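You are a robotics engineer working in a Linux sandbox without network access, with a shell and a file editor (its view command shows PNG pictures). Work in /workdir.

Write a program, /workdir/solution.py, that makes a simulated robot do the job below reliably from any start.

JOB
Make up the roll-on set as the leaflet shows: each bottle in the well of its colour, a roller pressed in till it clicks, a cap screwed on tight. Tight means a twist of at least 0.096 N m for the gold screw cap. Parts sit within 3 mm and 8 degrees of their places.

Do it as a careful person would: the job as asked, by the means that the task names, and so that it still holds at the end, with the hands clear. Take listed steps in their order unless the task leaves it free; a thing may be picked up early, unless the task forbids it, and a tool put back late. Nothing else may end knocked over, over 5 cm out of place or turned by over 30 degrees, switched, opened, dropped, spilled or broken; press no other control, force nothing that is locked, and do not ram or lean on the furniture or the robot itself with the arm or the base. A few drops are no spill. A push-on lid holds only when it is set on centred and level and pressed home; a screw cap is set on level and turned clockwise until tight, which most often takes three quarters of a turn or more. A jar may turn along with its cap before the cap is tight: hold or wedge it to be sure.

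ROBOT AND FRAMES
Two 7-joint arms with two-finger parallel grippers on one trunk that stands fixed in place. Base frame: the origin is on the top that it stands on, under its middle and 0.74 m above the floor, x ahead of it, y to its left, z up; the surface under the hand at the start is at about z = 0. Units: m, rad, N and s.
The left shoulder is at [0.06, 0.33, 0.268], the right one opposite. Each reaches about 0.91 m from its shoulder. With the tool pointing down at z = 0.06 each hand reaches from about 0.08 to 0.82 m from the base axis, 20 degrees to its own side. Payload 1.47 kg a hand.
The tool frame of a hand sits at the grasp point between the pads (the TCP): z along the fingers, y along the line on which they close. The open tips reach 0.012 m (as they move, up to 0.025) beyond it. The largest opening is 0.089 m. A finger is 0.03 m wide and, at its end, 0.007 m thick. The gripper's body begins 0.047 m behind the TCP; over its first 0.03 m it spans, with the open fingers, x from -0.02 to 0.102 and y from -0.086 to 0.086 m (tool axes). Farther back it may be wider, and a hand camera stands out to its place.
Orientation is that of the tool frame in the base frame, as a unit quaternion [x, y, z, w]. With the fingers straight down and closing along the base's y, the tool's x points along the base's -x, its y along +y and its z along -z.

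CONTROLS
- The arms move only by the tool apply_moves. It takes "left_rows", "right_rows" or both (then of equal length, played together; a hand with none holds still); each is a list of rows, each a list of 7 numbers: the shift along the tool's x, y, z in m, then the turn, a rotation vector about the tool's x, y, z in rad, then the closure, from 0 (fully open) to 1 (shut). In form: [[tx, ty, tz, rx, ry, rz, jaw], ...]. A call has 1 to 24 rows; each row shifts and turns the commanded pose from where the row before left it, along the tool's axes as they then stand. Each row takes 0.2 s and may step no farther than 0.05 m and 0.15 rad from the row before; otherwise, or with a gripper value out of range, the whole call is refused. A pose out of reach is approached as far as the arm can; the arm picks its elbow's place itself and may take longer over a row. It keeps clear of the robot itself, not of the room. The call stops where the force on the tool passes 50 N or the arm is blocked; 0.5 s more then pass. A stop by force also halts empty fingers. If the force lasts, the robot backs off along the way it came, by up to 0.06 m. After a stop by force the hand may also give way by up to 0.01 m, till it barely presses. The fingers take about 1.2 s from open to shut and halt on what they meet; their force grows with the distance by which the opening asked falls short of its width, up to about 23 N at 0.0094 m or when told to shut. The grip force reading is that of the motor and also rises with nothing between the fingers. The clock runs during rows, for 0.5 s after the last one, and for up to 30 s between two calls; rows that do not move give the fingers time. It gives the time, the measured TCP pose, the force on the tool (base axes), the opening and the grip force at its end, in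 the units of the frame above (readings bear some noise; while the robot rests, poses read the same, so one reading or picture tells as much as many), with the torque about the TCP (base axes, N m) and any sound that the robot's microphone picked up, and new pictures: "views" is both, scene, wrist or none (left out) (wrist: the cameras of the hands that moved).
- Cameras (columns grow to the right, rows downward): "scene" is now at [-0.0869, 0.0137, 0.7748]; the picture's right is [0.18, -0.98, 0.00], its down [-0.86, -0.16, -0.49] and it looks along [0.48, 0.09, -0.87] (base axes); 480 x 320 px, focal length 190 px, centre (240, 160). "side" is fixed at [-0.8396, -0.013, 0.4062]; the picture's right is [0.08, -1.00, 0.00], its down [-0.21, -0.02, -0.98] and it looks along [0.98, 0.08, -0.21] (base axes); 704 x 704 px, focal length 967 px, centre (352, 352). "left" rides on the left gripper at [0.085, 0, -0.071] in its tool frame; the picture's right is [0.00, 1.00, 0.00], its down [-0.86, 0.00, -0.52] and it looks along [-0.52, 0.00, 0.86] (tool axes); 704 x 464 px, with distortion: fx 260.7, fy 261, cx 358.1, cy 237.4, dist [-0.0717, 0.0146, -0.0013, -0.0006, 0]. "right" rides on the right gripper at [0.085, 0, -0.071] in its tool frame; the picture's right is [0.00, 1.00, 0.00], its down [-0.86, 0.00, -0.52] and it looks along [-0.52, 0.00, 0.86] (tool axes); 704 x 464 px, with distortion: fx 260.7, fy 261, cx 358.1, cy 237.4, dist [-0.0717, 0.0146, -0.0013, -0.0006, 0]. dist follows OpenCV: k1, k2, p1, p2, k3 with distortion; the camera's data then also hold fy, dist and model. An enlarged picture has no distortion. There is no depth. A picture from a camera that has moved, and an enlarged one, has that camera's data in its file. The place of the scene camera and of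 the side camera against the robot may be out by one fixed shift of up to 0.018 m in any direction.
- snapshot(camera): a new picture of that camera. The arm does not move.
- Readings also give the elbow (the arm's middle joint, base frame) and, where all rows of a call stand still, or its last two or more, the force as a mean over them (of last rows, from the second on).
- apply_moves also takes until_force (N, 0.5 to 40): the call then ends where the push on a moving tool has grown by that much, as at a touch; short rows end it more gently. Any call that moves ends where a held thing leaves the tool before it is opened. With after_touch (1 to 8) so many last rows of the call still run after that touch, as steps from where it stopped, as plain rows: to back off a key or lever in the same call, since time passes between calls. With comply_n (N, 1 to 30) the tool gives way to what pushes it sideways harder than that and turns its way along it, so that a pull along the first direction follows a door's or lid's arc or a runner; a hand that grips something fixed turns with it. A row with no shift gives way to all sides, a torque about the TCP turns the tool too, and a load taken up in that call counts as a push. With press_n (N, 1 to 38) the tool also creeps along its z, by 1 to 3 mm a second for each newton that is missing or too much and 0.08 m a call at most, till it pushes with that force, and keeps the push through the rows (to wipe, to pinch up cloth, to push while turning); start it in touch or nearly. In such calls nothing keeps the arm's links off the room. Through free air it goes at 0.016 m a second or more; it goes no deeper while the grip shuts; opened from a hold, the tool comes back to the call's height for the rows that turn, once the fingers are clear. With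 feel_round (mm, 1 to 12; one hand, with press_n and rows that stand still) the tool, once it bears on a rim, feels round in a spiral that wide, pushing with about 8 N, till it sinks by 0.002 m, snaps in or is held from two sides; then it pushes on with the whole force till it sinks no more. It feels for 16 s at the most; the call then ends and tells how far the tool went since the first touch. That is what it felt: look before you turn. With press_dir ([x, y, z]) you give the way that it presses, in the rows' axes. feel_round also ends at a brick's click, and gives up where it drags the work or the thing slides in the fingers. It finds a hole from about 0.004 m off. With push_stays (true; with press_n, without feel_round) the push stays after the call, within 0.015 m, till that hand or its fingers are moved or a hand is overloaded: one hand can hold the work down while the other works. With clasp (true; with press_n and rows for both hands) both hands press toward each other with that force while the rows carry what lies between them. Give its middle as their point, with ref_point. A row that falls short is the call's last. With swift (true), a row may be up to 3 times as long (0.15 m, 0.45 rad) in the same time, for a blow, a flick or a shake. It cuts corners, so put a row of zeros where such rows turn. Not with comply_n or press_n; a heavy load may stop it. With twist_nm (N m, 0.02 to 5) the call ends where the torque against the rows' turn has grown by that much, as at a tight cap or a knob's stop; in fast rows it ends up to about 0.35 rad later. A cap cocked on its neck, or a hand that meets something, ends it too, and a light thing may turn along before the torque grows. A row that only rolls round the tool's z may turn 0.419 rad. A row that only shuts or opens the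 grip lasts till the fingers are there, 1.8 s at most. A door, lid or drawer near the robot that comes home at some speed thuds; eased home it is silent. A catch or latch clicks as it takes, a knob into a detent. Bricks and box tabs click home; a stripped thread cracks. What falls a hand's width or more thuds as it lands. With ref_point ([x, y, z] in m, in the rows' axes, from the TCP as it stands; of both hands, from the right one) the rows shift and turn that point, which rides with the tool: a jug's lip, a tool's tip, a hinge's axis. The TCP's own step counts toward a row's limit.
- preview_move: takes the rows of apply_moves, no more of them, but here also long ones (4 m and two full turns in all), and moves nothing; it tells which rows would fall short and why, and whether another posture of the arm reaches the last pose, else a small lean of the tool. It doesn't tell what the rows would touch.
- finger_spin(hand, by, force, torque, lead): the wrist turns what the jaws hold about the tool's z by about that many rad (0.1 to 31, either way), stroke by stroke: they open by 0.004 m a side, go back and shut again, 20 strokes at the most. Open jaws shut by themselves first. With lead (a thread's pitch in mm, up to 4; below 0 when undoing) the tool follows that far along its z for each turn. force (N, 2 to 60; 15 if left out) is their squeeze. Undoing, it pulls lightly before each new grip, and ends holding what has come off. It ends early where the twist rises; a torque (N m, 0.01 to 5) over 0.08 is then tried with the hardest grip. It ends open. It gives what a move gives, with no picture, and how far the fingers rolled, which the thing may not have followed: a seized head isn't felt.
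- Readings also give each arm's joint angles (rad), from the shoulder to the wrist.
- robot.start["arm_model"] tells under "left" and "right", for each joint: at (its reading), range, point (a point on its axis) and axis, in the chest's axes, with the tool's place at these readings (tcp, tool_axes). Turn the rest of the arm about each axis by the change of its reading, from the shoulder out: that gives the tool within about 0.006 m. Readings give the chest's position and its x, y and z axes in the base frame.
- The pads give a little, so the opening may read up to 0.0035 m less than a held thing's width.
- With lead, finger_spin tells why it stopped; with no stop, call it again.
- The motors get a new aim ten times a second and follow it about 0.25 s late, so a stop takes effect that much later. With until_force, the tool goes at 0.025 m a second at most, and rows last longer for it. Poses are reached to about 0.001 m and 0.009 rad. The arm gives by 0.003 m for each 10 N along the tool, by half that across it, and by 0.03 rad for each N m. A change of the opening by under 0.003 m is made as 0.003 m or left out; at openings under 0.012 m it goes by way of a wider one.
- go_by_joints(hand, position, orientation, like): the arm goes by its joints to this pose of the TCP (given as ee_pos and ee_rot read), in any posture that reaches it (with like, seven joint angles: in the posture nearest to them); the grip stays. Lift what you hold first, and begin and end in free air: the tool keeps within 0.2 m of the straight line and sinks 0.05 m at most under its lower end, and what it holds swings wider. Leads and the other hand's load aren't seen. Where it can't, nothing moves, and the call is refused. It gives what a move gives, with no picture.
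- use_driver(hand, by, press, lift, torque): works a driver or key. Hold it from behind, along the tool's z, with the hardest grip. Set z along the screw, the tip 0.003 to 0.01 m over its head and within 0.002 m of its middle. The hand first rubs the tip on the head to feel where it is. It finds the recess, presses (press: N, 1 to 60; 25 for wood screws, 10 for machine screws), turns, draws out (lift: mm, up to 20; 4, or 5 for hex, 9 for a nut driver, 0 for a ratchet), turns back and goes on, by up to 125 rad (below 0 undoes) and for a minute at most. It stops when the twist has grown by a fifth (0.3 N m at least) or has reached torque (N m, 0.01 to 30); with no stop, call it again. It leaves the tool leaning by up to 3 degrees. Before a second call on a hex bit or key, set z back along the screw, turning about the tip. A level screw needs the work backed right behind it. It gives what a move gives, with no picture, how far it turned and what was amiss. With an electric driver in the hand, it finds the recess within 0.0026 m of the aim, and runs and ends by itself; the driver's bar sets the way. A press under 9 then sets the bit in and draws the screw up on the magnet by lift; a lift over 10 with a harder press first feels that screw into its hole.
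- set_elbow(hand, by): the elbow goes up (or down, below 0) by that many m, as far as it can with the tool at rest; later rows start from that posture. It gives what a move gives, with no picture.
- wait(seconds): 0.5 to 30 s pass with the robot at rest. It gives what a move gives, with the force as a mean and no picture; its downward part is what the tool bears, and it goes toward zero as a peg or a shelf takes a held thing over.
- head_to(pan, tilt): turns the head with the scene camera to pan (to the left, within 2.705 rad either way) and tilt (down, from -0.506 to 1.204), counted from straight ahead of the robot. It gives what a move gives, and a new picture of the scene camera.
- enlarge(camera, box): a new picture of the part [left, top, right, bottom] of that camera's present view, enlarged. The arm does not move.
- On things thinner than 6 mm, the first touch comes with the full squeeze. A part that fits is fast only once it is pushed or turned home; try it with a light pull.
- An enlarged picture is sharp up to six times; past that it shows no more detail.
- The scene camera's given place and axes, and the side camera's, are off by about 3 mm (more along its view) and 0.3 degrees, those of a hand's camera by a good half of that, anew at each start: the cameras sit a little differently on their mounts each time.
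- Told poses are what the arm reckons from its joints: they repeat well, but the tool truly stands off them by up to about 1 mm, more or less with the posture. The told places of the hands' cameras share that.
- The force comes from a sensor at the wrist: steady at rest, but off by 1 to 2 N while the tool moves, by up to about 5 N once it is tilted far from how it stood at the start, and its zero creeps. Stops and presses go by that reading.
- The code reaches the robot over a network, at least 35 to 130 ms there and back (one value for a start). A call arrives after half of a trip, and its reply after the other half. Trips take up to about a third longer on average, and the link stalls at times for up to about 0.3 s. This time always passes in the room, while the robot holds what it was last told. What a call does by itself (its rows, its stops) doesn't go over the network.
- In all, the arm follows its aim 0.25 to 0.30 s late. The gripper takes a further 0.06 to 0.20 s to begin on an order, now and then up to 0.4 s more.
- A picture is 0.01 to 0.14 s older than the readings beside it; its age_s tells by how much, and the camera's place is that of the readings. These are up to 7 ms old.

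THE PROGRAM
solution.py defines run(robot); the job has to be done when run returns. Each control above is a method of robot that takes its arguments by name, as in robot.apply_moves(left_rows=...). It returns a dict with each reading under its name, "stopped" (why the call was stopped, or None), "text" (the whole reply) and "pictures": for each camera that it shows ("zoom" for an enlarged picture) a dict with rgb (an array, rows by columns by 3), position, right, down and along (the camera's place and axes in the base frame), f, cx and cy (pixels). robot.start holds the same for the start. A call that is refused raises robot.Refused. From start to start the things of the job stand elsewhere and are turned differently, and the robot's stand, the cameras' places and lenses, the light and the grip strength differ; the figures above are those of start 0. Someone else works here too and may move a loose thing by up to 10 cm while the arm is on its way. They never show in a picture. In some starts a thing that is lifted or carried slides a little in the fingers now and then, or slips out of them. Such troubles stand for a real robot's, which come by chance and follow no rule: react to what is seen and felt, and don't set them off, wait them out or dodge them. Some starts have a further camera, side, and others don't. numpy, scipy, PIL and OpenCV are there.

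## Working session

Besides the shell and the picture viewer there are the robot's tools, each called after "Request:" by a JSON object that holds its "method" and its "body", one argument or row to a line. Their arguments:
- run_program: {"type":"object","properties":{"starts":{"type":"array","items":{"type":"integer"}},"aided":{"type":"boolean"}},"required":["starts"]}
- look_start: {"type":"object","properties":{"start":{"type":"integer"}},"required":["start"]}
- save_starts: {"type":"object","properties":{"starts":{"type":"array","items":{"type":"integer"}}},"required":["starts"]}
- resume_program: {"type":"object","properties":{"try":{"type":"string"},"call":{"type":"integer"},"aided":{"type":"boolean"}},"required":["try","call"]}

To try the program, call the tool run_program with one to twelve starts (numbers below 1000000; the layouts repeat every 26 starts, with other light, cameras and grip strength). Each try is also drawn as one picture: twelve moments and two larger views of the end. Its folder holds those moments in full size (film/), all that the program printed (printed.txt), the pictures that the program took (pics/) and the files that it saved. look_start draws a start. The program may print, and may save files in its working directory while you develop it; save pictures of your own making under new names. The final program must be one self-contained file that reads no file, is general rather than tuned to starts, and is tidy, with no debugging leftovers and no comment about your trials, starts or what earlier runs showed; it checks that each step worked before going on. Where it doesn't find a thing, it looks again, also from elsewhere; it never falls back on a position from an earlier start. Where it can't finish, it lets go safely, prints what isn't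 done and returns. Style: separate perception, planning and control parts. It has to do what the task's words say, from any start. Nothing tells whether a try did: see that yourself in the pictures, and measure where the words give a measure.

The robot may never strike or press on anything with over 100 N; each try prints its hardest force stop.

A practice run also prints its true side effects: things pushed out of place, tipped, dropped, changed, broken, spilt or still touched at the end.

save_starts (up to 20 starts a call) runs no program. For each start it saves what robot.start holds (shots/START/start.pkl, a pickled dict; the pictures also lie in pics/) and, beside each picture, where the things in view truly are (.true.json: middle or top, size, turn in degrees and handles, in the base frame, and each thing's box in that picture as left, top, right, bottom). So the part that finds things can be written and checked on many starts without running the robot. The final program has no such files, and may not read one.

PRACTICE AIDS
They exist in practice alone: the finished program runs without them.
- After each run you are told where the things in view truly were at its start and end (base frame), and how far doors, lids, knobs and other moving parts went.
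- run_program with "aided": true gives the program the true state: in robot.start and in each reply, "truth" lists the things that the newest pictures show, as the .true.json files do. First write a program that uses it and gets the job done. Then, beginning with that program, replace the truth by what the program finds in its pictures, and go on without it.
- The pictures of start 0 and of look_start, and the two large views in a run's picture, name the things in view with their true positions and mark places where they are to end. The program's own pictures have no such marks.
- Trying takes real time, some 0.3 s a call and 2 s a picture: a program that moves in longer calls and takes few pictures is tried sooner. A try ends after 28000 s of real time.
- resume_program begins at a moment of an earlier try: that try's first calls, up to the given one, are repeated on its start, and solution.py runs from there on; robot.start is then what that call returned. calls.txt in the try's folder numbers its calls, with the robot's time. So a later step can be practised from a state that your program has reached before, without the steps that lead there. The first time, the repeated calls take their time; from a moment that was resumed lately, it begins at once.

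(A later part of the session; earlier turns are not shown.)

```bash
cd /workdir; cat dev/src/60_control.py
```

```text
# ======================================================================================
# CONTROL
# ======================================================================================

class Trouble(Exception):
    """A step did not work out."""


class NoWay(Trouble):
    """An arm found no clear way to a posture."""


class Hand:
    """One arm with its gripper and its camera.

    `load` is the part it holds, in the tool frame, and `trail` lists the postures that it has left on its way.
    """

    def __init__(self, robot, side):
        self.robot, self.side = robot, side
        self.arm = Arm(robot.start["arm_model"][side], np.array(robot.start["chest position"]))
        self.lens = robot.start["pictures"][side]
        self.camera = Camera()
        self.read(robot.start)
        self.aim, self.asked_opening = self.pose, FULL_OPENING
        self.load, self.load_width, self.trail = None, 0.0, []

    def read(self, reply):
        self.pose = pose(reply[f"{self.side}_ee_pos"], Rotation.from_quat(reply[f"{self.side}_ee_rot"]).as_matrix())
        self.posture = np.array(reply[f"{self.side}_joint angles"])
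        self.opening = reply[f"{self.side}_opening"]
        self.force = np.array(reply[f"{self.side}_ft_force"])
        self.moment = np.array(reply[f"{self.side}_moment"])
        return reply

    def settle(self, reply, aim=None):
        """Keep track of the commanded pose and of the load; after a stop or a push, only the measured pose is known."""
        astray = aim is None or reply["stopped"] or norm(aim[:3, 3] - self.pose[:3, 3]) > 1.2 * MM \
            or norm(rotation_between(aim, self.pose)) > 0.012
        self.aim = self.pose if astray else aim
        if self.load is not None and not self.holds(self.load_width):
            lost, self.load = self.load, None
            raise Trouble(f"the {lost.name} left the {self.side} hand")
        return reply

    def rest(self):
        self.settle(self.read(self.robot.wait(seconds=1)))

    def go(self, posture, tool=None, halvings=2):
        """Turn the joints evenly to a posture, in halves if need be; tell whether the arm got there."""
        start, tool = self.posture, self.arm.tool(posture) if tool is None else tool
        try:
            reply = self.read(self.robot.go_by_joints(
                hand=self.side, position=tool[:3, 3].tolist(), like=posture.tolist(),
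                orientation=Rotation.from_matrix(tool[:3, :3]).as_quat().tolist()))
        except self.robot.Refused:
            return halvings and self.go((self.posture + posture) / 2, None, halvings - 1) and self.go(posture, tool, halvings - 1)
        self.trail.append(start)
        if self.settle(reply, tool)["stopped"]:
            raise Trouble(f"the {self.side} arm was stopped: {reply['stopped']}")
        return np.abs(self.posture - posture).max() < 0.5

    def spheres(self):
        hand = hand_spheres(self.opening)
        return hand if self.load is None else np.vstack([hand, cover(self.load)])

    def fingers(self):
        return Body("fingers", fingers(self.opening), self.pose)

    def held(self):
        """The part in the hand, in the base frame."""
        return Part(self.load.colour, self.pose @ self.load.pose)

    def holds(self, width):
        return width - 0.005 < self.opening < width + 0.009

    def height_over(self, goal):
        return self.pose[2, 3] - goal[2, 3]

    def rows(self, goal, step):
        turning = rotation_between(self.aim, goal)
        shift = goal[:3, 3] - self.aim[:3, 3]
        count = int(min(24, max(norm(shift) / step, norm(turning) / 0.12) + 1))
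        stages = [between(self.aim, goal, i / count) for i in range(count)]
        return [[*(shift / count @ stage[:3, :3]), *(turning / count), self.closure] for stage in stages]

    @property
    def closure(self):
        return float(np.clip(1 - self.asked_opening / FULL_OPENING, 0, 1))

    def play(self, rows, **options):
        rows = np.array(rows, float).tolist()
        return self.read(self.robot.apply_moves(**{f"{self.side}_rows": rows}, **options))

    def slide(self, goal, step=0.025, **options):
        """Move the tool straight to a pose, and tell whether it got there without a stop."""
        return not self.settle(self.play(self.rows(goal, step), **options), goal)["stopped"]

    def come_to(self, goal):
        """Move the tool to a pose with a light touch, and tell whether it got there."""
        self.slide(goal, until_force=4)
        return norm(self.pose[:3, 3] - goal[:3, 3]) < 2.5 * MM

    def press(self, force, rows):
        """Creep straight down, or push with this force, giving way to the sides; tell whether something snapped."""
        reply = self.settle(self.play([[0, 0, 0, 0, 0, 0, self.closure]] * rows, press_n=force, comply_n=1,
                                      press_dir=(-self.pose[2, :3]).tolist()))
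        return any(sound in line for line in reply["text"].splitlines() if "heard" in line for sound in ("snap", "click"))

    def wipe(self, shift):
        """Move the tool slowly sideways while it presses lightly on what is under it."""
        self.settle(self.play(self.rows(shifted(self.aim, shift), 0.002), press_n=2, until_force=6))

    def sink(self, force, floor=-np.inf):
        """Push straight down until the tool sinks no more or is under the height `floor`."""
        for _ in range(4):
            before = self.pose[2, 3]
            self.press(force, 14)
            if self.pose[2, 3] < floor or before - self.pose[2, 3] < 1.5 * MM:
                return

    def spin(self, angle, torque):
        """Turn what stands between the fingers along its thread, and return by how much."""
        reply = self.settle(self.read(self.robot.finger_spin(
            hand=self.side, by=angle, torque=torque, lead=float(np.sign(angle)) * THREAD_PITCH / MM)))
        self.asked_opening = self.opening
        return abs(reply["fingers rolled"])

    def twist(self, torque):
        """Roll the shut tool on by small steps, and tell whether it comes to exert this torque."""
        before = self.moment
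        for _ in range(8):
            self.slide(self.aim @ pose(rotation=turn(Z, 0.04)))
            if abs((self.moment - before) @ self.pose[:3, 2]) > torque:
                return True
        return False

    def touch_down(self, goal, step=0.025):
        """Move the tool toward a pose until it touches something, and ease off."""
        if not self.slide(goal, step, until_force=3):
            self.slide(shifted(self.aim, 0.8 * MM * Z))

    def grip(self, opening):
        self.asked_opening = opening
        self.play([[0, 0, 0, 0, 0, 0, self.closure]])

    def grasp(self, load, width):
        """Shut the fingers on a part, and tell whether they met it."""
        self.grip(0)
        if self.holds(width):
            self.load, self.load_width = load, self.opening
        return self.load is not None

    def release(self, slack=0.012):
        self.load = None
        self.grip(min(self.opening + slack, FULL_OPENING))

    def look(self):
        return View(self.robot.snapshot(camera=self.side)["pictures"][self.side], self.camera)

    def zoom(self, point, radius):
        """An enlarged picture of the ball about a point."""
        local = to_local(self.pose @ CAMERA_MOUNT, point)
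        lens, (height, width) = self.lens, self.lens["rgb"].shape[:2]
        plane = local[:2] / max(local[2], 0.01)
        squared = min(plane @ plane, 3.0)
        pixel = (lens["cx"], lens["cy"]) + lens["f"] * plane * (1 + lens["dist"][0] * squared + lens["dist"][1] * squared ** 2)
        half = np.clip(lens["f"] * radius * np.sqrt(1 + squared) / max(local[2], 0.01) / height, 1 / 12, 0.49)
        half = half * np.array([width, height])
        pixel = np.clip(pixel, half, (width, height) - half)
        box = np.r_[pixel - half, pixel + half].round().astype(int).tolist()
        return View(self.robot.enlarge(camera=self.side, box=box)["pictures"]["zoom"], self.camera)


class Arms:
    """Moves the two arms through the room, clear of things and of each other."""

    def __init__(self, robot, hands, planner):
        self.robot, self.hands, self.planner = robot, hands, planner
        self.seeds = itertools.count()

    def postures(self):
        return {side: hand.posture for side, hand in self.hands.items()}

    def other(self, hand):
        return self.hands[OTHER[hand.side]]

    def room(self, hand):
        other = self.other(hand)
        occupied = self.planner.space(other.side, other.spheres()).occupied(other.posture, ARM_BERTH)
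        return self.planner.space(hand.side, hand.spheres(), occupied)

    def travel(self, hand, posture, tool=None):
        """Take a hand to a posture while the other one stays where it is.

        After a refusal it tries a wider way; if it does not get there, it goes back the way it came.
        """
        hand.trail = []
        for margin in (0.018, 0.033, 0.048):
            path = self.room(hand).path(hand.posture, posture, margin, next(self.seeds))
            if path and all(hand.go(waypoint) for waypoint in path[:-1]) and hand.go(posture, tool):
                return
        for waypoint in hand.trail[::-1]:
            hand.go(waypoint)
        raise NoWay(f"there is no clear way for the {hand.side} arm")

    def bring(self, hand, posture, tool=None):
        """Take a hand to a posture, once the other one has made way."""
        other = self.other(hand)
        berth = self.planner.berth(hand.side, posture, self.postures())
        try:
            if berth is not None and berth is not other.posture:
                self.travel(other, berth)
            self.travel(hand, posture, tool)
        except NoWay:
            self.park(hand)
            self.park(other, [] if berth is None else [berth])
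            self.travel(hand, posture, tool)

    def park(self, hand, preferred=()):
        """Take a hand high above the table, if there is a way."""
        for posture in [*preferred, *self.planner.parks(hand.side)][:4]:
            if np.abs(posture - hand.posture).max() < 0.2:
                return
            if self.room(hand).gaps(posture)[0] > 0.02:
                with contextlib.suppress(NoWay):
                    return self.travel(hand, posture)

    def turn_head(self, pan):
        """Turn the head, and its mast with it, once the hands are out of the way."""
        if abs(pan - self.planner.scene.pan) > 0.03:
            for hand in self.hands.values():
                self.park(hand)
            reply = self.robot.head_to(pan=float(pan), tilt=self.robot.start["head pan, tilt"][1])
            self.planner.scene.turn_mast(reply["head pan, tilt"][0])
```

```bash
cd /workdir; cat dev/src/50_plan.py
```

```text
OTHER = {"left": "right", "right": "left"}
FIT, PASS, SHIFT, PUSH, ROLL = "fit", "pass", "shift", "push", "roll"
LEAST_COSTS = {FIT: 0, PASS: 1, SHIFT: 4, PUSH: 6, ROLL: 6.5}
HOVER = 0.08
STANDOFF = 0.055
OPEN_PLACE = np.array([0.04, 0.15, 0])


@dataclass(eq=False)
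class Grasps:
    """Holds on a part that share a use and a width; `tools` are the tool's poses in the part's frame.

    The use is to FIT the part from above, to PASS it to the other hand, or just to SHIFT it into the open.
    The open fingers have to clear `span`, and they shut to `width`.
    """
    use: str
    span: float
    width: float
    tools: np.ndarray
    costs: np.ndarray


def all_round(kind, use, span, width, holds):
    """Grasps from (tool, cost) pairs, repeated round the part's axis."""
    rolls = np.array([pose(rotation=turn(Z, roll * DEG)) for roll in range(0, 360, 15 if kind.round else 90)])
    tools, costs = map(np.array, zip(*holds))
    return Grasps(use, span, width, (rolls[:, None] @ tools).reshape(-1, 4, 4), np.tile(costs, len(rolls)) + LEAST_COSTS[use])


def pad_pose(pitch, tip, width):
    """The tool's pose with the middle of its fingertips at `tip`; pitch 0 is from the top, 90 degrees from the side."""
    return pose(tip, turn(Y, pitch + np.pi)) @ pose((0, 0, -tip_reach(width)))


@functools.cache
def direct_grasps(kind):
    """Holds on the upper portion along the axis, and holds on the lower portion that leave the upper one free."""
    upper_width, lower_width, widest = kind.widths
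    fitting = [(pad_pose(0, (kind.upper + short) * Z, upper_width), 100 * short)
               for short in np.array((0, 1.5, 3.5) if kind is ROLLERS else (0, 5)) * MM]
    pitches = {ROLLERS: (90, 180), CAPS: (90, 105, 165, 180), BOTTLES: (90, 105, 120, 135)}[kind]
    depths = {ROLLERS: (6, 4.5), CAPS: (8, 5), BOTTLES: (8, 3.5, -1)}[kind]
    passing = []
    for degrees, depth in itertools.product(pitches, depths):
        pitch = degrees * DEG
        corner = -depth * MM * (135 - degrees) / 45 if degrees < 150 else FINGER_HALF_WIDTH * (degrees - 120) / 60
        tip = corner + FINGER_HALF_WIDTH * np.cos(pitch), 0, kind.lower - FINGER_HALF_WIDTH * np.sin(pitch)
        cost = 0.08 * (depths[0] - depth) + 0.02 * min(degrees - 90, 180 - degrees)
        passing.append((pad_pose(pitch, tip, lower_width) @ pose(rotation=turn(Z, np.pi)), cost))
    span = max(lower_width, widest - 3 * MM)
    return all_round(kind, FIT, upper_width, upper_width, fitting), all_round(kind, PASS, span, lower_width, passing)


@functools.cache
def shifting_grasps(kind):
    """Holds across the middle from any side, and holds from one flat end to the other."""
    middle, families = (-2.2 * MM if kind is ROLLERS else 0) * Z, []
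    for endwise in (False,) if kind is ROLLERS else (False, True):
        width, holds = kind.length if endwise else kind.widths[2], []
        for pitch, flipped, depth, aside in itertools.product(
                (90,) if endwise else range(0, 181, 15), (False, True), (7, 5), (0, -4, 4, -8, 8, -11, 11)):
            tool = pose(middle, turn(X, endwise * 90 * DEG)) @ pad_pose(pitch * DEG, (0, 0, 0), width)
            cost = 0.1 * (7 - depth) + 0.006 * aside ** 2 + 0.6 * endwise
            holds.append((tool @ pose((aside * MM, 0, depth * MM), turn(Z, np.pi * flipped)), cost))
        families.append(all_round(kind, SHIFT, width, width, holds))
    return families


def backed_off(tool, distance):
    return tool @ pose((0, 0, -distance))


def short_of(tool):
    """Where a taking hand waits: back and to one side, so that its camera sees the part from two ways as it comes."""
    return tool @ pose((-0.025, 0, -STANDOFF))


@dataclass(eq=False)
class Pick:
    """A plan to take up a part, or to push or roll it by a `shove` of the tool; `hold` is the tool's pose in the part's frame.

    With the head at `pan`, the arm goes by its joints to `posture`, where the tool is `back` short of the hold,
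    and slides on from there.
    """
    part: Part
    use: str
    hold: np.ndarray
    width: float
    opening: float
    cost: float
    shove: np.ndarray = field(default_factory=lambda: np.zeros(3))
    side: str = None
    posture: np.ndarray = None
    back: float = HOVER
    pan: float = None

    @property
    def tool(self):
        return self.part.pose @ self.hold


def roomy(tools, costs, bodies, hand, also=np.zeros((0, 4))):
    """The indices and costs of the best tool poses for which a hand has room, also on its way in."""
    leans = np.arccos(np.clip(-tools[:, 2, 2], -1, 1))
    sweep = np.vstack([hand - (0, 0, back, 0) for back in (0, 0.012, 0.035, HOVER)] + [also])
    sweep[:, 3] += 0.03 * np.maximum(-sweep[:, 2], 0)
    kept = np.flatnonzero(leans < 50 * DEG)
    for spheres, most in ((hand[hand[:, 2] > hand[:, 2].max() - 3 * MM], 400), (hand, 150), (sweep, 40)):
        gaps = gaps_to(bodies, placed(tools[kept], spheres), spheres[:, 3], horizon=0.004)
        totals = costs[kept] + 2 * leans[kept] ** 2 + 0.5 * np.maximum(3 - gaps / MM, 0)
        order = [i for i in np.argsort(totals) if gaps[i] > 1.2 * MM][:most]
        kept, totals = kept[order], totals[order]
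    return zip(kept, totals)


def clear_picks(part, grasps, bodies):
    """The picks among these grasps for which the hand has room as it comes in open and then shuts."""
    tools, shut, picks = part.pose @ grasps.tools, hand_spheres(grasps.width, fine=True), []
    for slack, cramped in ((0.012, 0), (0.007, 0.4), (0.004, 1.2)):
        opening = min(grasps.span + slack, FULL_OPENING)
        picks += [Pick(part, grasps.use, grasps.tools[i], grasps.width, opening, cost)
                  for i, cost in roomy(tools, grasps.costs + cramped, bodies, hand_spheres(opening, fine=True), shut)]
    return picks


# Rings of points that mark out the room which a hand needs over a place.
FUNNEL = np.array([radius * heading(angle) + height * Z for angle in np.arange(16) * np.pi / 8 for radius, height in
                   np.array([(15, 4), (28, 4), (41, 4), (54, 4), (60, 40), (90, 90), (130, 140)]) * MM])


def crowding(bodies, places):
    """The share of the hand's room over each place that things take up."""
    points = (places[:, None] + FUNNEL).reshape(-1, 1, 3)
    return (gaps_to(bodies, points, 0) < 2 * MM).reshape(len(places), -1).mean(1)


def pushing_tools(part, way):
    """Tool poses, with their costs, for shut fingertips that stand behind a part, flat or edgewise to its way."""
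    heights, across = to_world(part.pose, part.solid.corners)[:, 2], np.cross(Z, way)
    height = min(np.ptp(heights), 0.028)
    rear = -(part.solid.corners @ (way @ part.pose[:3, :3])).min()
    tips = fingers(0).corners
    leans = [turn(way, lean * DEG) for lean in (0, 20, -20, 35, -35, 47, -47)] + [turn(across, lean * DEG) for lean in (25, -25)]
    for lean, facing in itertools.product(leans, (across, -across, way, -way)):
        rotation, edgewise = lean @ frame(-Z, facing), abs(facing @ way)
        depths = tips @ rotation[2]
        lowest = rotation @ tips[depths < depths.min() + MM].mean(0)
        for level, behind, aside in itertools.product((0.3, 0.5, 0.75), (4, 7, 10, 13), (0, 5, -5, 10, -10)):
            tip = part.centre * (1, 1, 0) + (heights.min() + level * height) * Z + aside * MM * across
            tip -= (rear + (behind + 6 * edgewise) * MM) * way
            yield pose(tip - lowest, rotation), 15 * (level - 0.35) ** 2 + 0.005 * (1 + 3 * edgewise) * aside ** 2 + 0.5 * edgewise


def rolling_tools(part, way):
    """Tool poses, with their costs, for shut fingertips that stand just over a lying part."""
    corners = to_world(part.pose, part.solid.corners)
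    top = corners[corners[:, 2] > corners[:, 2].max() - 0.3 * MM].mean(0)
    for facing, ahead in itertools.product((way, -way), (-4, 0, 5)):
        yield pose(top + (tip_reach(0) + 2 * MM) * Z + ahead * MM * way, frame(-Z, facing)), 0.05 * (ahead + 4)


def ways_out(part, bodies, open_place, ways, shortest, longest):
    """The best free shift of a part along each way, with its cost, those toward the most room first."""
    corners, runs, shifts = to_world(part.pose, part.solid.corners), np.arange(0, longest + MM, 0.005), []
    foot = np.r_[part.centre[:2], corners[:, 2].min()]
    for way in ways:
        gaps = gaps_to(bodies, corners[corners[:, 2] > foot[2] + 3 * MM] + runs[:, None, None] * way, 0)
        free = np.cumprod(gaps > min(gaps[0], 1.5 * MM) - 0.5 * MM) > 0
        ends = foot + np.outer(runs[free & (runs > shortest - MM)], way)
        if len(ends):
            costs = 10 * crowding(bodies, ends) + 6 * (norm(ends - open_place) - norm(foot - open_place)) + 5 * norm(ends - foot)
            shifts.append((costs.min(), ends[costs.argmin()] - foot))
    return sorted(shifts, key=lambda pair: pair[0])


def clear_shoves(part, use, bodies, open_place):
    """Ways to push a part toward where there is more room, or to roll it there: the fingers then go twice as far."""
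    ways, hand, picks = list(map(heading, np.arange(24) * 15 * DEG)), hand_spheres(0, fine=True), []
    if use == PUSH:
        tools_for, shoves = pushing_tools, ways_out(part, bodies, open_place, ways, 0.025, 0.08)[:12]
    else:
        ways = [way for way in ways if part.kind.round and abs(part.axis[2]) < 0.5 and abs(way @ part.axis) < 0.35]
        tools_for, shoves = rolling_tools, [(cost, 2 * shift) for cost, shift in ways_out(part, bodies, open_place, ways, 0.015, 0.015)]
    for cost, shove in shoves:
        tools, costs = map(np.array, zip(*tools_for(part, unit(shove))))
        for i, total in roomy(tools, costs + LEAST_COSTS[use] + cost, bodies + [part], hand):
            track = np.array([shifted(tools[i], share * shove) for share in np.linspace(0, 1, 7)])
            if gaps_to(bodies, placed(track, hand), hand[:, 3]).min() > 1.2 * MM:
                picks.append(Pick(part, use, inverse(part.pose) @ tools[i], 0, 0, total, shove))
    return picks


class Planner:
    """Chooses holds, postures and places for the two arms in a scene."""

    def __init__(self, arms, scene):
        self.arms, self.scene = arms, scene
        self.meetings = {}

    def space(self, side, spheres=None, other=None):
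        """The room for one arm; without `other`, the other arm is taken to make way."""
        if other is None:
            other = self.arms[OTHER[side]].shoulder[None], Arm.LINK_RADII[:1] + ARM_BERTH
        spheres = hand_spheres(0.04) if spheres is None else spheres
        return Space(self.arms[side], spheres, self.scene.bodies(), self.scene.robot_bodies, other)

    def picks(self, part, use):
        bodies = self.scene.bodies(but=part) + [arm.guard for arm in self.arms.values()]
        if use in (PUSH, ROLL):
            return clear_shoves(part, use, bodies, to_world(self.scene.board, OPEN_PLACE))
        families = shifting_grasps(part.kind) if use == SHIFT else direct_grasps(part.kind)
        return [pick for grasps in families if grasps.use == use for pick in clear_picks(part, grasps, bodies)]

    def pick(self, parts, postures, shunned=(), uses=tuple(LEAST_COSTS)):
        """The best way to get at one of these parts, or None; ways like the shunned picks cost more."""
        best, least = None, np.inf
        for use in uses:
            picks = [pick for part in parts if least > LEAST_COSTS[use] + 0.8 for pick in self.picks(part, use)]
            for pick, side in itertools.product(sorted(picks, key=lambda pick: pick.cost)[:300], postures):
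                cost = pick.cost + sum(3 * likeness(pick.tool, other.tool) for other in shunned if (other.side, other.use) == (side, use))
                for back, detour in ((HOVER, 0), (2 * HOVER, 0.8)):
                    if cost + detour + 0.3 < least:
                        posture, effort = self.space(side, hand_spheres(pick.opening)).best_posture(
                            backed_off(pick.tool, back), postures[side], then=[pick.tool, shifted(pick.tool, pick.shove)])
                        if cost + detour + 0.4 * effort < least and self.berth(side, posture, postures) is not None:
                            least = cost + detour + 0.4 * effort
                            best = replace(pick, cost=least, side=side, posture=posture, back=back, pan=self.scene.pan)
        return best

    def pick_at_any_pan(self, parts, postures, shunned):
        """The best pick; for a part close by, the head may turn so that the plate under its mast is out of the way."""
        present, best = self.scene.pan, None
        bearings = [np.arctan2(part.centre[1], part.centre[0]) for part in parts if norm(part.centre) < 0.14]
        for pan in [self.scene.usual_pan] + [bearing - np.copysign(np.pi / 2, bearing) for bearing in bearings]:
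            if best is None or best.cost > 3:
                self.scene.turn_mast(pan)
                pick = self.pick(parts, postures, shunned)
                if best is None or pick and pick.cost < best.cost - 0.2:
                    best = pick
        self.scene.turn_mast(present)
        return best

    def meeting_tools(self, load):
        """Poses for the giving tool such that both tools lean alike, with a cost for each place."""
        axis = load[:3, 2]
        pitch = angle_between(Z, -axis)
        places = itertools.product((0.2, 0.27, 0.34, 0.41), (-0.12, -0.04, 0.04, 0.12, 0.2, 0.28), (0.11, 0.15, 0.2, 0.27, 0.34))
        for place, way, skew in itertools.product(places, np.arange(0, 360, 30) * DEG, (0, -20 * DEG, 20 * DEG)):
            along = np.sin(pitch / 2 + skew) * heading(way) - np.cos(pitch / 2 + skew) * Z
            rotation = frame(along, -Z)
            over_stand = FURNITURE["stand"].distance(to_local(self.scene.board, np.array([place]) * (1, 1, 0)))[0] < 0.03
            yield pose(place - rotation @ load[:3, 3], rotation), 8 * place[2] + abs(skew) + 0.7 * over_stand

    def ranked_meetings(self, giver, load, kind):
        """Meeting places with their costs, in the order of their ease for both arms; it is kept for like holds."""
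        key = giver, round(angle_between(Z, load[:3, 2]) / (15 * DEG))
        if key not in self.meetings:
            toward, ranked = unit(self.arms[OTHER[giver]].shoulder - self.arms[giver].shoulder), []
            for tool, cost in self.meeting_tools(load):
                if unit(tool[:3, 2] * (1, 1, 0)) @ toward > 0.4:
                    tools = tool, taking_tools(tool, tool @ load, kind)[0]
                    for side, goal in zip((giver, OTHER[giver]), tools):
                        cost += awkwardness(self.arms[side].postures(goal, 0.2)).min(initial=np.inf)
                    ranked.append((cost, tool))
            self.meetings[key] = sorted((pair for pair in ranked if np.isfinite(pair[0])), key=lambda pair: pair[0])
        return self.meetings[key]

    def meetings_for(self, giver, load, postures):
        """Costs, postures of the giver, and postures of the taker short of the part, for passing on a held part."""
        taker, kind = OTHER[giver], load.kind
        giving = np.vstack([hand_spheres(kind.widths[1] + 0.012), cover(load)])
        taking, space = hand_spheres(kind.widths[2] + 0.012), self.space(giver, giving)
        for cost, tool in self.ranked_meetings(giver, load.pose, kind)[:300]:
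            if gaps_to(space.bodies, placed(tool[None], giving), giving[:, 3])[0] < 0.02:
                continue
            give, effort = space.best_posture(tool, postures[giver], 0.02, then=[backed_off(tool, STANDOFF)])
            if give is None:
                continue
            other = self.space(taker, taking, space.occupied(give, ARM_BERTH))
            retreat = self.arms[giver].follow(give, backed_off(tool, STANDOFF))
            for goal in taking_tools(tool, tool @ load.pose, kind):
                take, other_effort = other.best_posture(short_of(goal), postures[taker], 0.02, then=[goal])
                if take is None or not hands_clear(tool, giving, goal, taking):
                    continue
                gaps = (other.gaps(take)[0], self.space(giver, giving, other.occupied(take, ARM_BERTH)).gaps(retreat)[0],
                        self.space(taker, taking).gaps(self.arms[taker].follow(take, goal), sliding=True)[0] - 0.008)
                if min(gaps) > 0.008:
                    yield cost + 0.3 * (effort + other_effort) + 30 * np.maximum(0.045 - np.array(gaps), 0).sum(), give, take

    def meetings_by_ease(self, giver, load, postures):
        found = itertools.islice(self.meetings_for(giver, load, postures), 16)
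        return [meeting[1:] for meeting in sorted(found, key=lambda meeting: meeting[0])]

    def parks(self, side):
        """Postures in which an arm waits high above the table."""
        arm, space = self.arms[side], self.space(side, hand_spheres(FULL_OPENING))
        outward = np.sign(arm.shoulder[1])
        for degrees, radius in itertools.product((-10, 10, -30, 50, 100), (0.3, 0.26)):
            way = heading(outward * degrees * DEG)
            postures = arm.postures(pose(arm.shoulder * (1, 1, 0) + radius * way + 0.33 * Z, frame(-Z, -way)))
            for posture in postures[np.argsort(awkwardness(postures))[:1]]:
                if space.gaps(posture)[0] > 0.025:
                    yield posture

    def berth(self, side, posture, postures):
        """A posture for the other arm, its present one if that will do, that leaves room for this one's."""
        other = OTHER[side]
        centres, radii = self.space(side, hand_spheres(FULL_OPENING)).occupied(posture)
        for berth in itertools.chain([postures[other]], self.parks(other)):
            if gaps_between(centres[None], radii, *self.space(other, hand_spheres(FULL_OPENING)).occupied(berth))[0] > 0.03 + ARM_BERTH:
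                return berth
        return None

    def reach(self, side, tools, start, spheres=None, back=HOVER):
        """Of several tool poses, the easiest to come down to, and the posture `back` short of it."""
        space, options = self.space(side, spheres), []
        for tool, cost in tools:
            posture, effort = space.best_posture(backed_off(tool, back), start, then=[tool])
            if posture is not None and space.gaps(posture)[0] > 0.01:
                options.append((cost + effort, tool, posture))
        return min(options, key=lambda option: option[0])[1:] if options else (None, None)

    def open_places(self):
        """Places on the table in front of the board where a part can be laid, the roomiest and most central first."""
        offsets = np.array(list(itertools.product(np.arange(-0.2, 0.25, 0.02), np.arange(-0.02, 0.1, 0.02), [0.0])))
        places = to_world(self.scene.board, OPEN_PLACE + offsets)
        return places[np.argsort(crowding(self.scene.bodies(), places) + 0.05 * norm(offsets))]


def resting_pose(part, place):
    """The pose in which a part rests at a place, turned as little as may be from its present one."""
    rest = min(part.kind.rests, key=lambda rest: abs(rest - angle_between(part.axis, Z)))
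    axis = np.cos(rest) * Z + np.sin(rest) * unit(part.axis * (1, 1, 0))
    rotation = turn(unit(np.cross(part.axis, axis)), angle_between(part.axis, axis)) @ part.pose[:3, :3]
    return pose(place + resting_height(part.kind, rotation) * Z, rotation)


def yawed(at, angle):
    return pose(at[:3, 3], turn(Z, angle) @ at[:3, :3])


def likeness(a, b):
    return np.exp(-(norm(a[:3, 3] - b[:3, 3]) / 0.03) ** 2 - (norm(rotation_between(a, b)) / 0.6) ** 2)


def taking_tools(giving_tool, held, kind):
    """The two poses in which the other hand takes a part's upper portion, closing across the giver's fingers."""
    reach = to_local(held, to_world(giving_tool, fingers(kind.widths[1]).corners))
    top = reach[norm(reach[:, :2]) < 0.035, 2].max()
    tip = held @ pose((0, 0, max(kind.upper, top + 3 * MM) + tip_reach(kind.widths[0])))
    return [pose(tip[:3, 3], frame(-tip[:3, 2], sign * giving_tool[:3, 1])) for sign in (1, -1)]


def hands_clear(tool, spheres, other_tool, other_spheres):
    """Whether two hands keep apart, leaving aside their fingertips, which interlace."""
    bulk, other_bulk = (hand[hand[:, 2] < -0.03] for hand in (spheres, other_spheres))
    return gaps_between(placed(tool[None], bulk), bulk[:, 3], placed(other_tool[None], other_bulk)[0], other_bulk[:, 3])[0] > 0.008
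```

```bash
cd /workdir; cat dev/src/70_job.py dev/src/75_fit.py
```

```text
# ======================================================================================
# JOB
# ======================================================================================

class Surveyor:
    """Looks the table over with the hands' cameras and keeps the scene up to date."""

    LOOKOUTS = (("left", 0.3, 0.18), ("right", 0.3, -0.12), ("left", 0.45, 0.25), ("right", 0.42, -0.02))
    STATIONS = ((0.2, 0.045, 1), (-0.18, 0.045, 1), (0.17, -0.05, -1), (-0.15, -0.05, -1))
    SPARE_STATIONS = ((0.32, 0.2, 1), (-0.03, 0.12, 1), (-0.3, -0.1, -1), (0.36, -0.1, -1), (0, 0, -1), (0.1, 0.12, -1))

    def __init__(self, arms, planner, scene):
        self.arms, self.planner, self.scene = arms, planner, scene

    def find_board(self):
        for side, x, y in self.LOOKOUTS:
            hand = self.arms.hands[side]
            _, posture = self.planner.reach(side, [(pose((x, y, 0.34), frame(-Z, -X)), 0)], hand.posture, back=0)
            if posture is None:
                continue
            self.arms.bring(hand, posture)
            view = hand.look()
            found = find_stand(view)
            if found:
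                self.scene.board, self.scene.wells = refine_stand([view], *found).pose, found[1]
                return
        raise Trouble("the stand was not found")

    def visit(self, u, v, facing, hands=None):
        """Bring a hand to a station over the board, and return it; each hand has its own end of the board."""
        board = self.scene.board
        tool = board @ pose((u, v, 0.32), frame(-Z, facing * Y))
        for hand in hands or sorted(self.arms.hands.values(), key=lambda hand: -u * to_local(board, hand.arm.shoulder)[0]):
            _, posture = self.planner.reach(hand.side, [(tool, 0)], hand.posture, back=0)
            if posture is not None:
                self.arms.bring(hand, posture)
                return hand
        return None

    def calibrate(self, hand):
        """Learn the camera's white from the marble, and its place from the fingertips; return a view."""
        for station in sorted(self.STATIONS, key=lambda station: (-station[2], station[0] * hand.arm.shoulder[1] < 0)):
            if self.visit(*station, hands=[hand]):
                hand.camera.white = white_of(hand.look(), self.scene.board)
                offset, share = camera_offset(hand.zoom(hand.pose[:3, 3], 0.055), hand.opening)
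                if share > 0.35:
                    hand.camera.offset = offset
                    return hand.look()
        raise Trouble(f"the {hand.side} camera could not be calibrated")

    def first_survey(self):
        self.find_board()
        self.take_stock([self.calibrate(hand) for hand in self.arms.hands.values()])

    def second_survey(self):
        """Find everything anew, as it may have been moved."""
        for _ in range(2):
            views = [hand.look() for hand in (self.visit(*station) for station in self.STATIONS[:2]) if hand]
            for view in views:
                view.screens = self.scene.fitted()
            if views and refine_stand(views, self.scene.board, self.scene.wells).share > 0.5:
                return self.take_stock(views)
            self.find_board()
        raise Trouble("the stand is not seen clearly")

    def take_stock(self, views):
        """Place the board and the leaflet by views from in front of them, then find all loose parts."""
        self.scene.board = refine_stand(views, self.scene.board, self.scene.wells).pose
        self.scene.leaflet = find_leaflet(views, self.scene.board) or self.scene.leaflet
        self.survey(list(KIND_OF_COLOUR))

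    def survey(self, colours, stations=STATIONS):
        """Find the loose parts of these colours anew."""
        scene, taken, places = self.scene, [], []
        others = [part for part in scene.loose if part.colour not in colours]
        known = scene.known() + others
        for u, v, facing in stations:
            hand = self.visit(u, v, facing)
            if hand is None:
                continue
            wide, zooms, centres = hand.look(), [], []
            fresh = [wide.on_level(pixel, 0.02) for colour in colours for pixel in spots(wide, colour, scene.board, known)]
            places = fresh + places
            for place in places:
                near = abs(to_local(scene.board, place)[0] - 1.5 * u) < 0.3 or stations is not self.STATIONS
                if near and wide.shows(wide.project(place), 8) and all(norm(place - centre) > 0.022 for centre in centres):
                    centres.append(place)
                    zooms.append(hand.zoom(place, 0.055))
            taken.append((wide, zooms))
        scene.loose = others + find_parts(colours, taken, scene.board, known)

    def loose(self, colour):
        """The loose parts of a colour; where none is known, look again, also from elsewhere."""
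        for stations in (None, self.STATIONS, self.SPARE_STATIONS):
            if stations:
                self.survey([colour], stations)
            parts = [part for part in self.scene.loose if part.colour == colour]
            if parts:
                return parts
        raise Trouble(f"no {colour} {KIND_OF_COLOUR[colour].name} was found")

    def look_again(self, missing):
        """Look for a part that a close view did not show; if it then seems to be there after all, from more places."""
        self.survey([missing.colour])
        if any(norm(part.centre - missing.centre) < 0.005 for part in self.scene.loose):
            self.survey([missing.colour], self.STATIONS + self.SPARE_STATIONS)

    def forget(self, colour):
        self.scene.loose = [part for part in self.scene.loose if part.colour != colour]


class Handler:
    """Takes parts up and turns them, by passing them on, laying them down or pushing them, until they can be fitted."""

    def __init__(self, arms, planner, scene, surveyor):
        self.arms, self.planner, self.scene, self.surveyor = arms, planner, scene, surveyor
        self.failed_picks = []

    def fetch(self, colour):
        """Return a hand that holds a part of this colour from the top."""
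        for _ in range(10):
            self.empty_hands()
            pick = self.choose(colour)
            hand = self.arms.hands[pick.side]
            try:
                self.approach(hand, pick)
            except NoWay:
                self.failed_picks.append(pick)
                continue
            pick = self.confirmed(hand, pick)
            if pick and pick.use in (PUSH, ROLL):
                self.shove(hand, pick)
            elif pick:
                self.take_up(hand, pick)
                if pick.use != SHIFT:
                    return hand if pick.use == FIT else self.pass_on(hand)
        raise Trouble(f"no {colour} {KIND_OF_COLOUR[colour].name} could be taken up")

    def choose(self, colour):
        pick = self.planner.pick_at_any_pan(self.surveyor.loose(colour), self.arms.postures(), self.failed_picks)
        if pick is None:
            raise Trouble(f"there is no room to take up a {colour} {KIND_OF_COLOUR[colour].name}")
        return pick

    def approach(self, hand, pick):
        self.arms.turn_head(pick.pan)
        hand.grip(pick.opening)
        self.arms.bring(hand, pick.posture, backed_off(pick.tool, pick.back))
        if pick.back > HOVER:
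            hand.slide(backed_off(pick.tool, HOVER))

    def confirmed(self, hand, pick):
        """The pick as a close look corrects it; None if the part is gone or lies the other way round."""
        view = hand.zoom(pick.part.centre, 0.75 * pick.part.kind.length + 0.005)
        view.screens = [hand.fingers(), *self.scene.bodies(but=pick.part)]
        view.backdrops = self.scene.backdrops(pick.part.colour)
        part = refit(pick.part, view)
        if part is None:
            self.retreat(hand, pick)
            self.failed_picks.append(pick)
            self.surveyor.look_again(pick.part)
            return None
        righted = right_way_round(part, [view], doubt=0.12) if pick.use in (FIT, PASS) else part
        self.scene.loose[self.scene.loose.index(pick.part)] = righted
        if righted is not part:
            self.retreat(hand, pick)
            return None
        return replace(pick, part=part)

    def retreat(self, hand, pick, step=0.025):
        hand.slide(backed_off(pick.tool, pick.back), step)

    def seize(self, hand, pick):
        """Come in and shut the fingers; tell whether they hold the part."""
        hand.slide(backed_off(pick.tool, 0.05))
        if hand.come_to(pick.tool) and hand.grasp(Part(pick.part.colour, inverse(pick.hold)), pick.width):
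            return True
        hand.grip(pick.opening)
        self.retreat(hand, pick)
        return False

    def take_up(self, hand, pick):
        if not self.seize(hand, pick):
            self.failed_picks.append(pick)
            raise Trouble(f"the {hand.side} hand missed the {pick.part.name}")
        self.scene.loose.remove(pick.part)
        self.retreat(hand, pick, step=0.012)

    def grope(self, part):
        """Feel for a part that may sit at this pose unseen; return the hand that then holds it there, or None."""
        self.empty_hands()
        pick = self.planner.pick([part], self.arms.postures(), uses=[FIT])
        if pick is None:
            return None
        hand = self.arms.hands[pick.side]
        self.approach(hand, pick)
        return hand if self.seize(hand, pick) else None

    def shove(self, hand, pick):
        """Push or roll a part slowly out of a cramped place."""
        self.failed_picks.append(pick)
        if pick.use == PUSH:
            hand.slide(backed_off(pick.tool, 0.04))
            hand.touch_down(pick.tool)
            hand.slide(shifted(hand.aim, pick.shove), step=0.002, until_force=5)
        else:
            hand.slide(backed_off(pick.tool, 0.02))
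            hand.slide(backed_off(pick.tool, -0.006), step=0.002, until_force=2)
            hand.wipe(pick.shove)
        hand.slide(backed_off(shifted(hand.aim, -0.003 * unit(pick.shove)), pick.back))
        hand.grip(0.04)
        self.surveyor.forget(pick.part.colour)

    def meet(self, giver, taker):
        """Bring the two hands together for a pass."""
        for give, take in self.planner.meetings_by_ease(giver.side, giver.load, self.arms.postures())[:4]:
            with contextlib.suppress(NoWay):
                self.arms.bring(giver, give)
                return self.arms.travel(taker, take)
        raise Trouble(f"there is no place to pass the {giver.load.name} on")

    def pass_on(self, giver):
        """Pass the held part to the other hand, which takes it from the top; return that hand."""
        taker, kind = self.arms.other(giver), giver.load.kind
        taker.grip(kind.widths[2] + 0.010)
        self.meet(giver, taker)
        part, views = giver.held(), []
        for _ in range(2):
            views.append(taker.zoom(part.centre, 0.6 * kind.length + 0.008))
            views[-1].screens = [giver.fingers(), taker.fingers()]
            part = fit_held(giver.held(), giver.pose, views, spread((2.5, 1.5, 2.5), (1, 6, 1)))
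            tool = min(taking_tools(giver.pose, part.pose, kind), key=lambda tool: norm(rotation_between(taker.pose, tool)))
            taker.slide(backed_off(tool, kind.length / 2 - kind.upper + 0.008))
        if not (taker.come_to(tool) and taker.grasp(Part(part.colour, inverse(tool) @ part.pose), kind.widths[0])):
            taker.grip(kind.widths[2] + 0.010)
            taker.slide(backed_off(tool, STANDOFF))
            raise Trouble(f"the {taker.side} hand did not get the {part.name}")
        giver.release(kind.widths[2] + 0.010 - giver.opening)
        giver.slide(backed_off(giver.aim, STANDOFF))
        self.arms.park(giver)
        return taker

    def empty_hands(self):
        for hand in self.arms.hands.values():
            if hand.load is not None:
                self.lay_down(hand)

    def lay_down(self, hand):
        """Lay the held part down gently where there is room round it."""
        load = hand.load
        hanging = Part(load.colour, pose(rotation=frame(-Z, -X)) @ load.pose)
        for place in self.planner.open_places()[:24:2]:
            tools = [(yawed(resting_pose(hanging, place), yaw * DEG) @ inverse(load.pose), 0) for yaw in range(0, 360, 45)]
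            tool, posture = self.planner.reach(hand.side, tools, hand.posture, hand.spheres())
            if tool is not None:
                with contextlib.suppress(NoWay):
                    self.arms.bring(hand, posture, backed_off(tool, HOVER))
                    break
        else:
            raise Trouble(f"there is no room to lay the {load.name} down")
        hand.slide(shifted(tool, 0.035 * Z))
        hand.touch_down(shifted(tool, -0.004 * Z), step=0.002)
        hand.release(0.014)
        hand.slide(backed_off(hand.aim, HOVER))
        self.surveyor.forget(load.colour)


class Fitter:
    """Does the leaflet's three steps: seats a bottle, presses a roller in, screws a cap on."""

    SEARCH = np.array([(0, 0), (1, 0), (-1, 0), (0, 1), (0, -1), (2, 0), (-2, 0), (1.2, 1), (-1.2, -1), (1.2, -1), (-1.2, 1)])
    TIGHT, AIMED_TORQUE = 0.125, 0.14
    THREAD_ANGLE = 2 * np.pi * (CAP_LOOSE - CAP_HOME) / THREAD_PITCH

    def __init__(self, arms, planner, scene, handler):
        self.arms, self.planner, self.scene, self.handler = arms, planner, scene, handler
        self.lost_over = set()

    def set_in(self, colour, oil, height, rise, rim, entered):
        """Bring a part to its place `height` over the middle of an oil's bottle; return the hand and the tool's goal.

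        A part that left the hand over this place may have fallen into it, so the hand first feels for it there.
        """
        if (colour, oil) in self.lost_over:
            self.lost_over.remove((colour, oil))
            hand = self.handler.grope(Part(colour, self.scene.well(oil) @ pose(height * Z)))
            if hand:
                return hand, hand.aim
        hand = self.handler.fetch(colour)
        if colour == "gold":
            self.arms.park(self.arms.other(hand))
        try:
            goal = self.line_up(hand, oil, height, rise)
            self.feel_in(hand, goal, rim, entered)
        finally:
            if hand.load is None:
                self.lost_over.add((colour, oil))
        return hand, goal

    def line_up(self, hand, colour, height, rise):
        """Hover over a well and look; return the tool pose that puts the held part `height` over the bottle's middle."""
        scene, kind = self.scene, hand.load.kind

        def tools(well):
            yaws = np.arange(0, 360, 30 if kind.round else 90) * DEG
            return [well @ pose(height * Z, turn(Z, yaw)) @ inverse(hand.load.pose) for yaw in yaws]

        rated = [(tool, 2 * tool[:3, 0] @ scene.board[:3, 1]) for tool in tools(scene.well(colour))]
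        tool, posture = self.planner.reach(hand.side, rated, hand.posture, hand.spheres(), back=rise)
        if tool is None:
            raise Trouble(f"the {hand.side} hand cannot reach the {colour} well")
        self.arms.bring(hand, posture, backed_off(tool, rise))
        view = hand.zoom(hand.held().centre, 0.6 * kind.length + 0.008)
        view.screens = [hand.fingers()]
        held = fit_held(hand.held(), hand.pose, [view], spread((0.5, 0.3, 2), (0.5, 1, 0.5)))
        hand.load = Part(held.colour, inverse(hand.pose) @ held.pose)
        view = hand.zoom(scene.well(colour)[:3, 3], 0.075)
        view.screens = [hand.fingers(), held, *scene.fitted()]
        found = refine_stand([view], scene.board, scene.wells, close=True)
        if sorted(found.shares)[-2] < GOOD_SHARE:
            raise Trouble("the stand is not where it was")
        well = found.pose @ inverse(scene.board) @ scene.well(colour)
        scene.board = pose(found.pose[:3, 3] * (1, 1, 0), frame(Z, found.pose[:3, 0]))
        return min(tools(pose(well[:3, 3], scene.board[:3, :3])), key=lambda other: norm(rotation_between(tool, other)))

    def feel_in(self, hand, goal, rim, entered):
        """Lower the held part until it is no more than `entered` over its goal; from a rim, try a little to the side."""
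        for offset in self.SEARCH * 2.2 * MM:
            aim = goal @ pose((*offset, 0))
            hand.slide(shifted(aim, (rim + 0.012) * Z))
            hand.slide(shifted(aim, (rim - 0.002) * Z), until_force=2)
            hand.sink(4, floor=goal[2, 3] + entered)
            if hand.height_over(goal) < -0.008:
                raise Trouble(f"there is nothing under the {hand.load.name}")
            if hand.height_over(goal) < entered:
                return
            hand.slide(shifted(hand.aim, 0.012 * Z))
        raise Trouble(f"the {hand.load.name} did not go into its place")

    def leave(self, hand):
        hand.release()
        hand.slide(shifted(hand.aim, 0.06 * Z))

    def seat_bottle(self, oil):
        hand, goal = self.set_in(oil, oil, height=0, rise=0.105, rim=STAND_TOP - WELL_FLOOR, entered=0.011)
        hand.sink(6)
        if hand.height_over(goal) > 8 * MM:
            raise Trouble(f"the {oil} bottle stuck in its well")
        self.leave(hand)

    def press_roller(self, oil):
        hand, _ = self.set_in("pale", oil, height=ROLLER_HOME, rise=0.05, rim=0.0095, entered=0.0055)
        if not any(hand.press(force, 6) for force in range(9, 31, 3)):
            raise Trouble(f"the roller did not click into the {oil} bottle")
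        hand.slide(shifted(hand.aim, 0.004 * Z))
        self.leave(hand)

    def screw_cap(self, oil):
        hand, goal = self.set_in("gold", oil, height=CAP_LOOSE, rise=0.056, rim=0.017, entered=0.011)
        width, grip_height = CAPS.widths[0], CAPS.upper + tip_reach(CAPS.widths[0])
        place = to_world(goal, hand.load.centre)
        hand.release(0.010)
        hand.slide(pose(place + grip_height * Z, frame(-Z, goal[:3, 0])))
        turned = 0
        for _ in range(4):
            turned += hand.spin(1.2 * self.THREAD_ANGLE, self.AIMED_TORQUE)
            hand.grip(0)
            if not hand.holds(width):
                raise Trouble(f"the cap fell off the {oil} bottle")
            if hand.twist(self.TIGHT):
                if turned > 0.6 * self.THREAD_ANGLE:
                    return self.leave(hand)
                break
        hand.spin(-1.3 * self.THREAD_ANGLE, 0.3)
        hand.grasp(Part("gold", pose(grip_height * Z, turn(X, np.pi))), width)
        raise Trouble(f"the cap did not screw tight onto the {oil} bottle")


class Job:
    """Works through the leaflet, step by step, and recovers from what goes wrong."""

    ROUNDS, TRIES, MOST_SETBACKS = 3, 2, 20

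    def __init__(self, robot):
        self.hands = {side: Hand(robot, side) for side in OTHER}
        arms = {side: hand.arm for side, hand in self.hands.items()}
        self.scene = Scene(arms.values(), robot.start["head pan, tilt"][0])
        planner = Planner(arms, self.scene)
        self.arms = Arms(robot, self.hands, planner)
        self.surveyor = Surveyor(self.arms, planner, self.scene)
        self.handler = Handler(self.arms, planner, self.scene, self.surveyor)
        self.fitter = Fitter(self.arms, planner, self.scene, self.handler)
        self.steps = self.fitter.seat_bottle, self.fitter.press_roller, self.fitter.screw_cap
        self.failures, self.setbacks = (Trouble, robot.Refused, ValueError, cv2.error), 0

    def attempt(self, action, *arguments):
        """Do something, and tell whether it worked."""
        try:
            action(*arguments)
        except self.failures as trouble:
            print(f"Setback: {trouble}")
            self.setbacks += 1
            return False
        return True

    def do(self):
        if not any(self.attempt(self.surveyor.first_survey) for _ in range(3)):
            return
        for done, step in enumerate(self.steps):
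            for _, oil, _ in itertools.product(range(self.ROUNDS), OIL_COLOURS, range(self.TRIES)):
                if self.scene.stacks[oil] == done and self.setbacks < self.MOST_SETBACKS:
                    if self.attempt(step, oil):
                        self.scene.stacks[oil] += 1
                    else:
                        self.recover()

    def recover(self):
        """Draw the hands back, lay down what they hold, and look the table over anew."""
        for hand in self.hands.values():
            self.attempt(hand.rest)
            if hand.load is None:
                self.attempt(hand.release)
            if hand.pose[2, 3] < 0.2:
                self.attempt(hand.slide, backed_off(hand.aim, 0.06))
        self.attempt(self.handler.empty_hands)
        self.attempt(self.surveyor.second_survey)

    def finish(self):
        """Leave the hands empty and clear of the table, and report."""
        self.attempt(self.handler.empty_hands)
        for hand in self.hands.values():
            self.attempt(self.arms.park, hand)
        lacking = [f"{colour}: {', '.join(('bottle', 'roller', 'cap')[count:])}" for colour, count in self.scene.stacks.items() if count < 3]
        print(f"Not done - {'; '.join(lacking)}" if lacking else "The set is made up.")


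def run(robot):
    job = Job(robot)
    job.do()
    job.finish()
```

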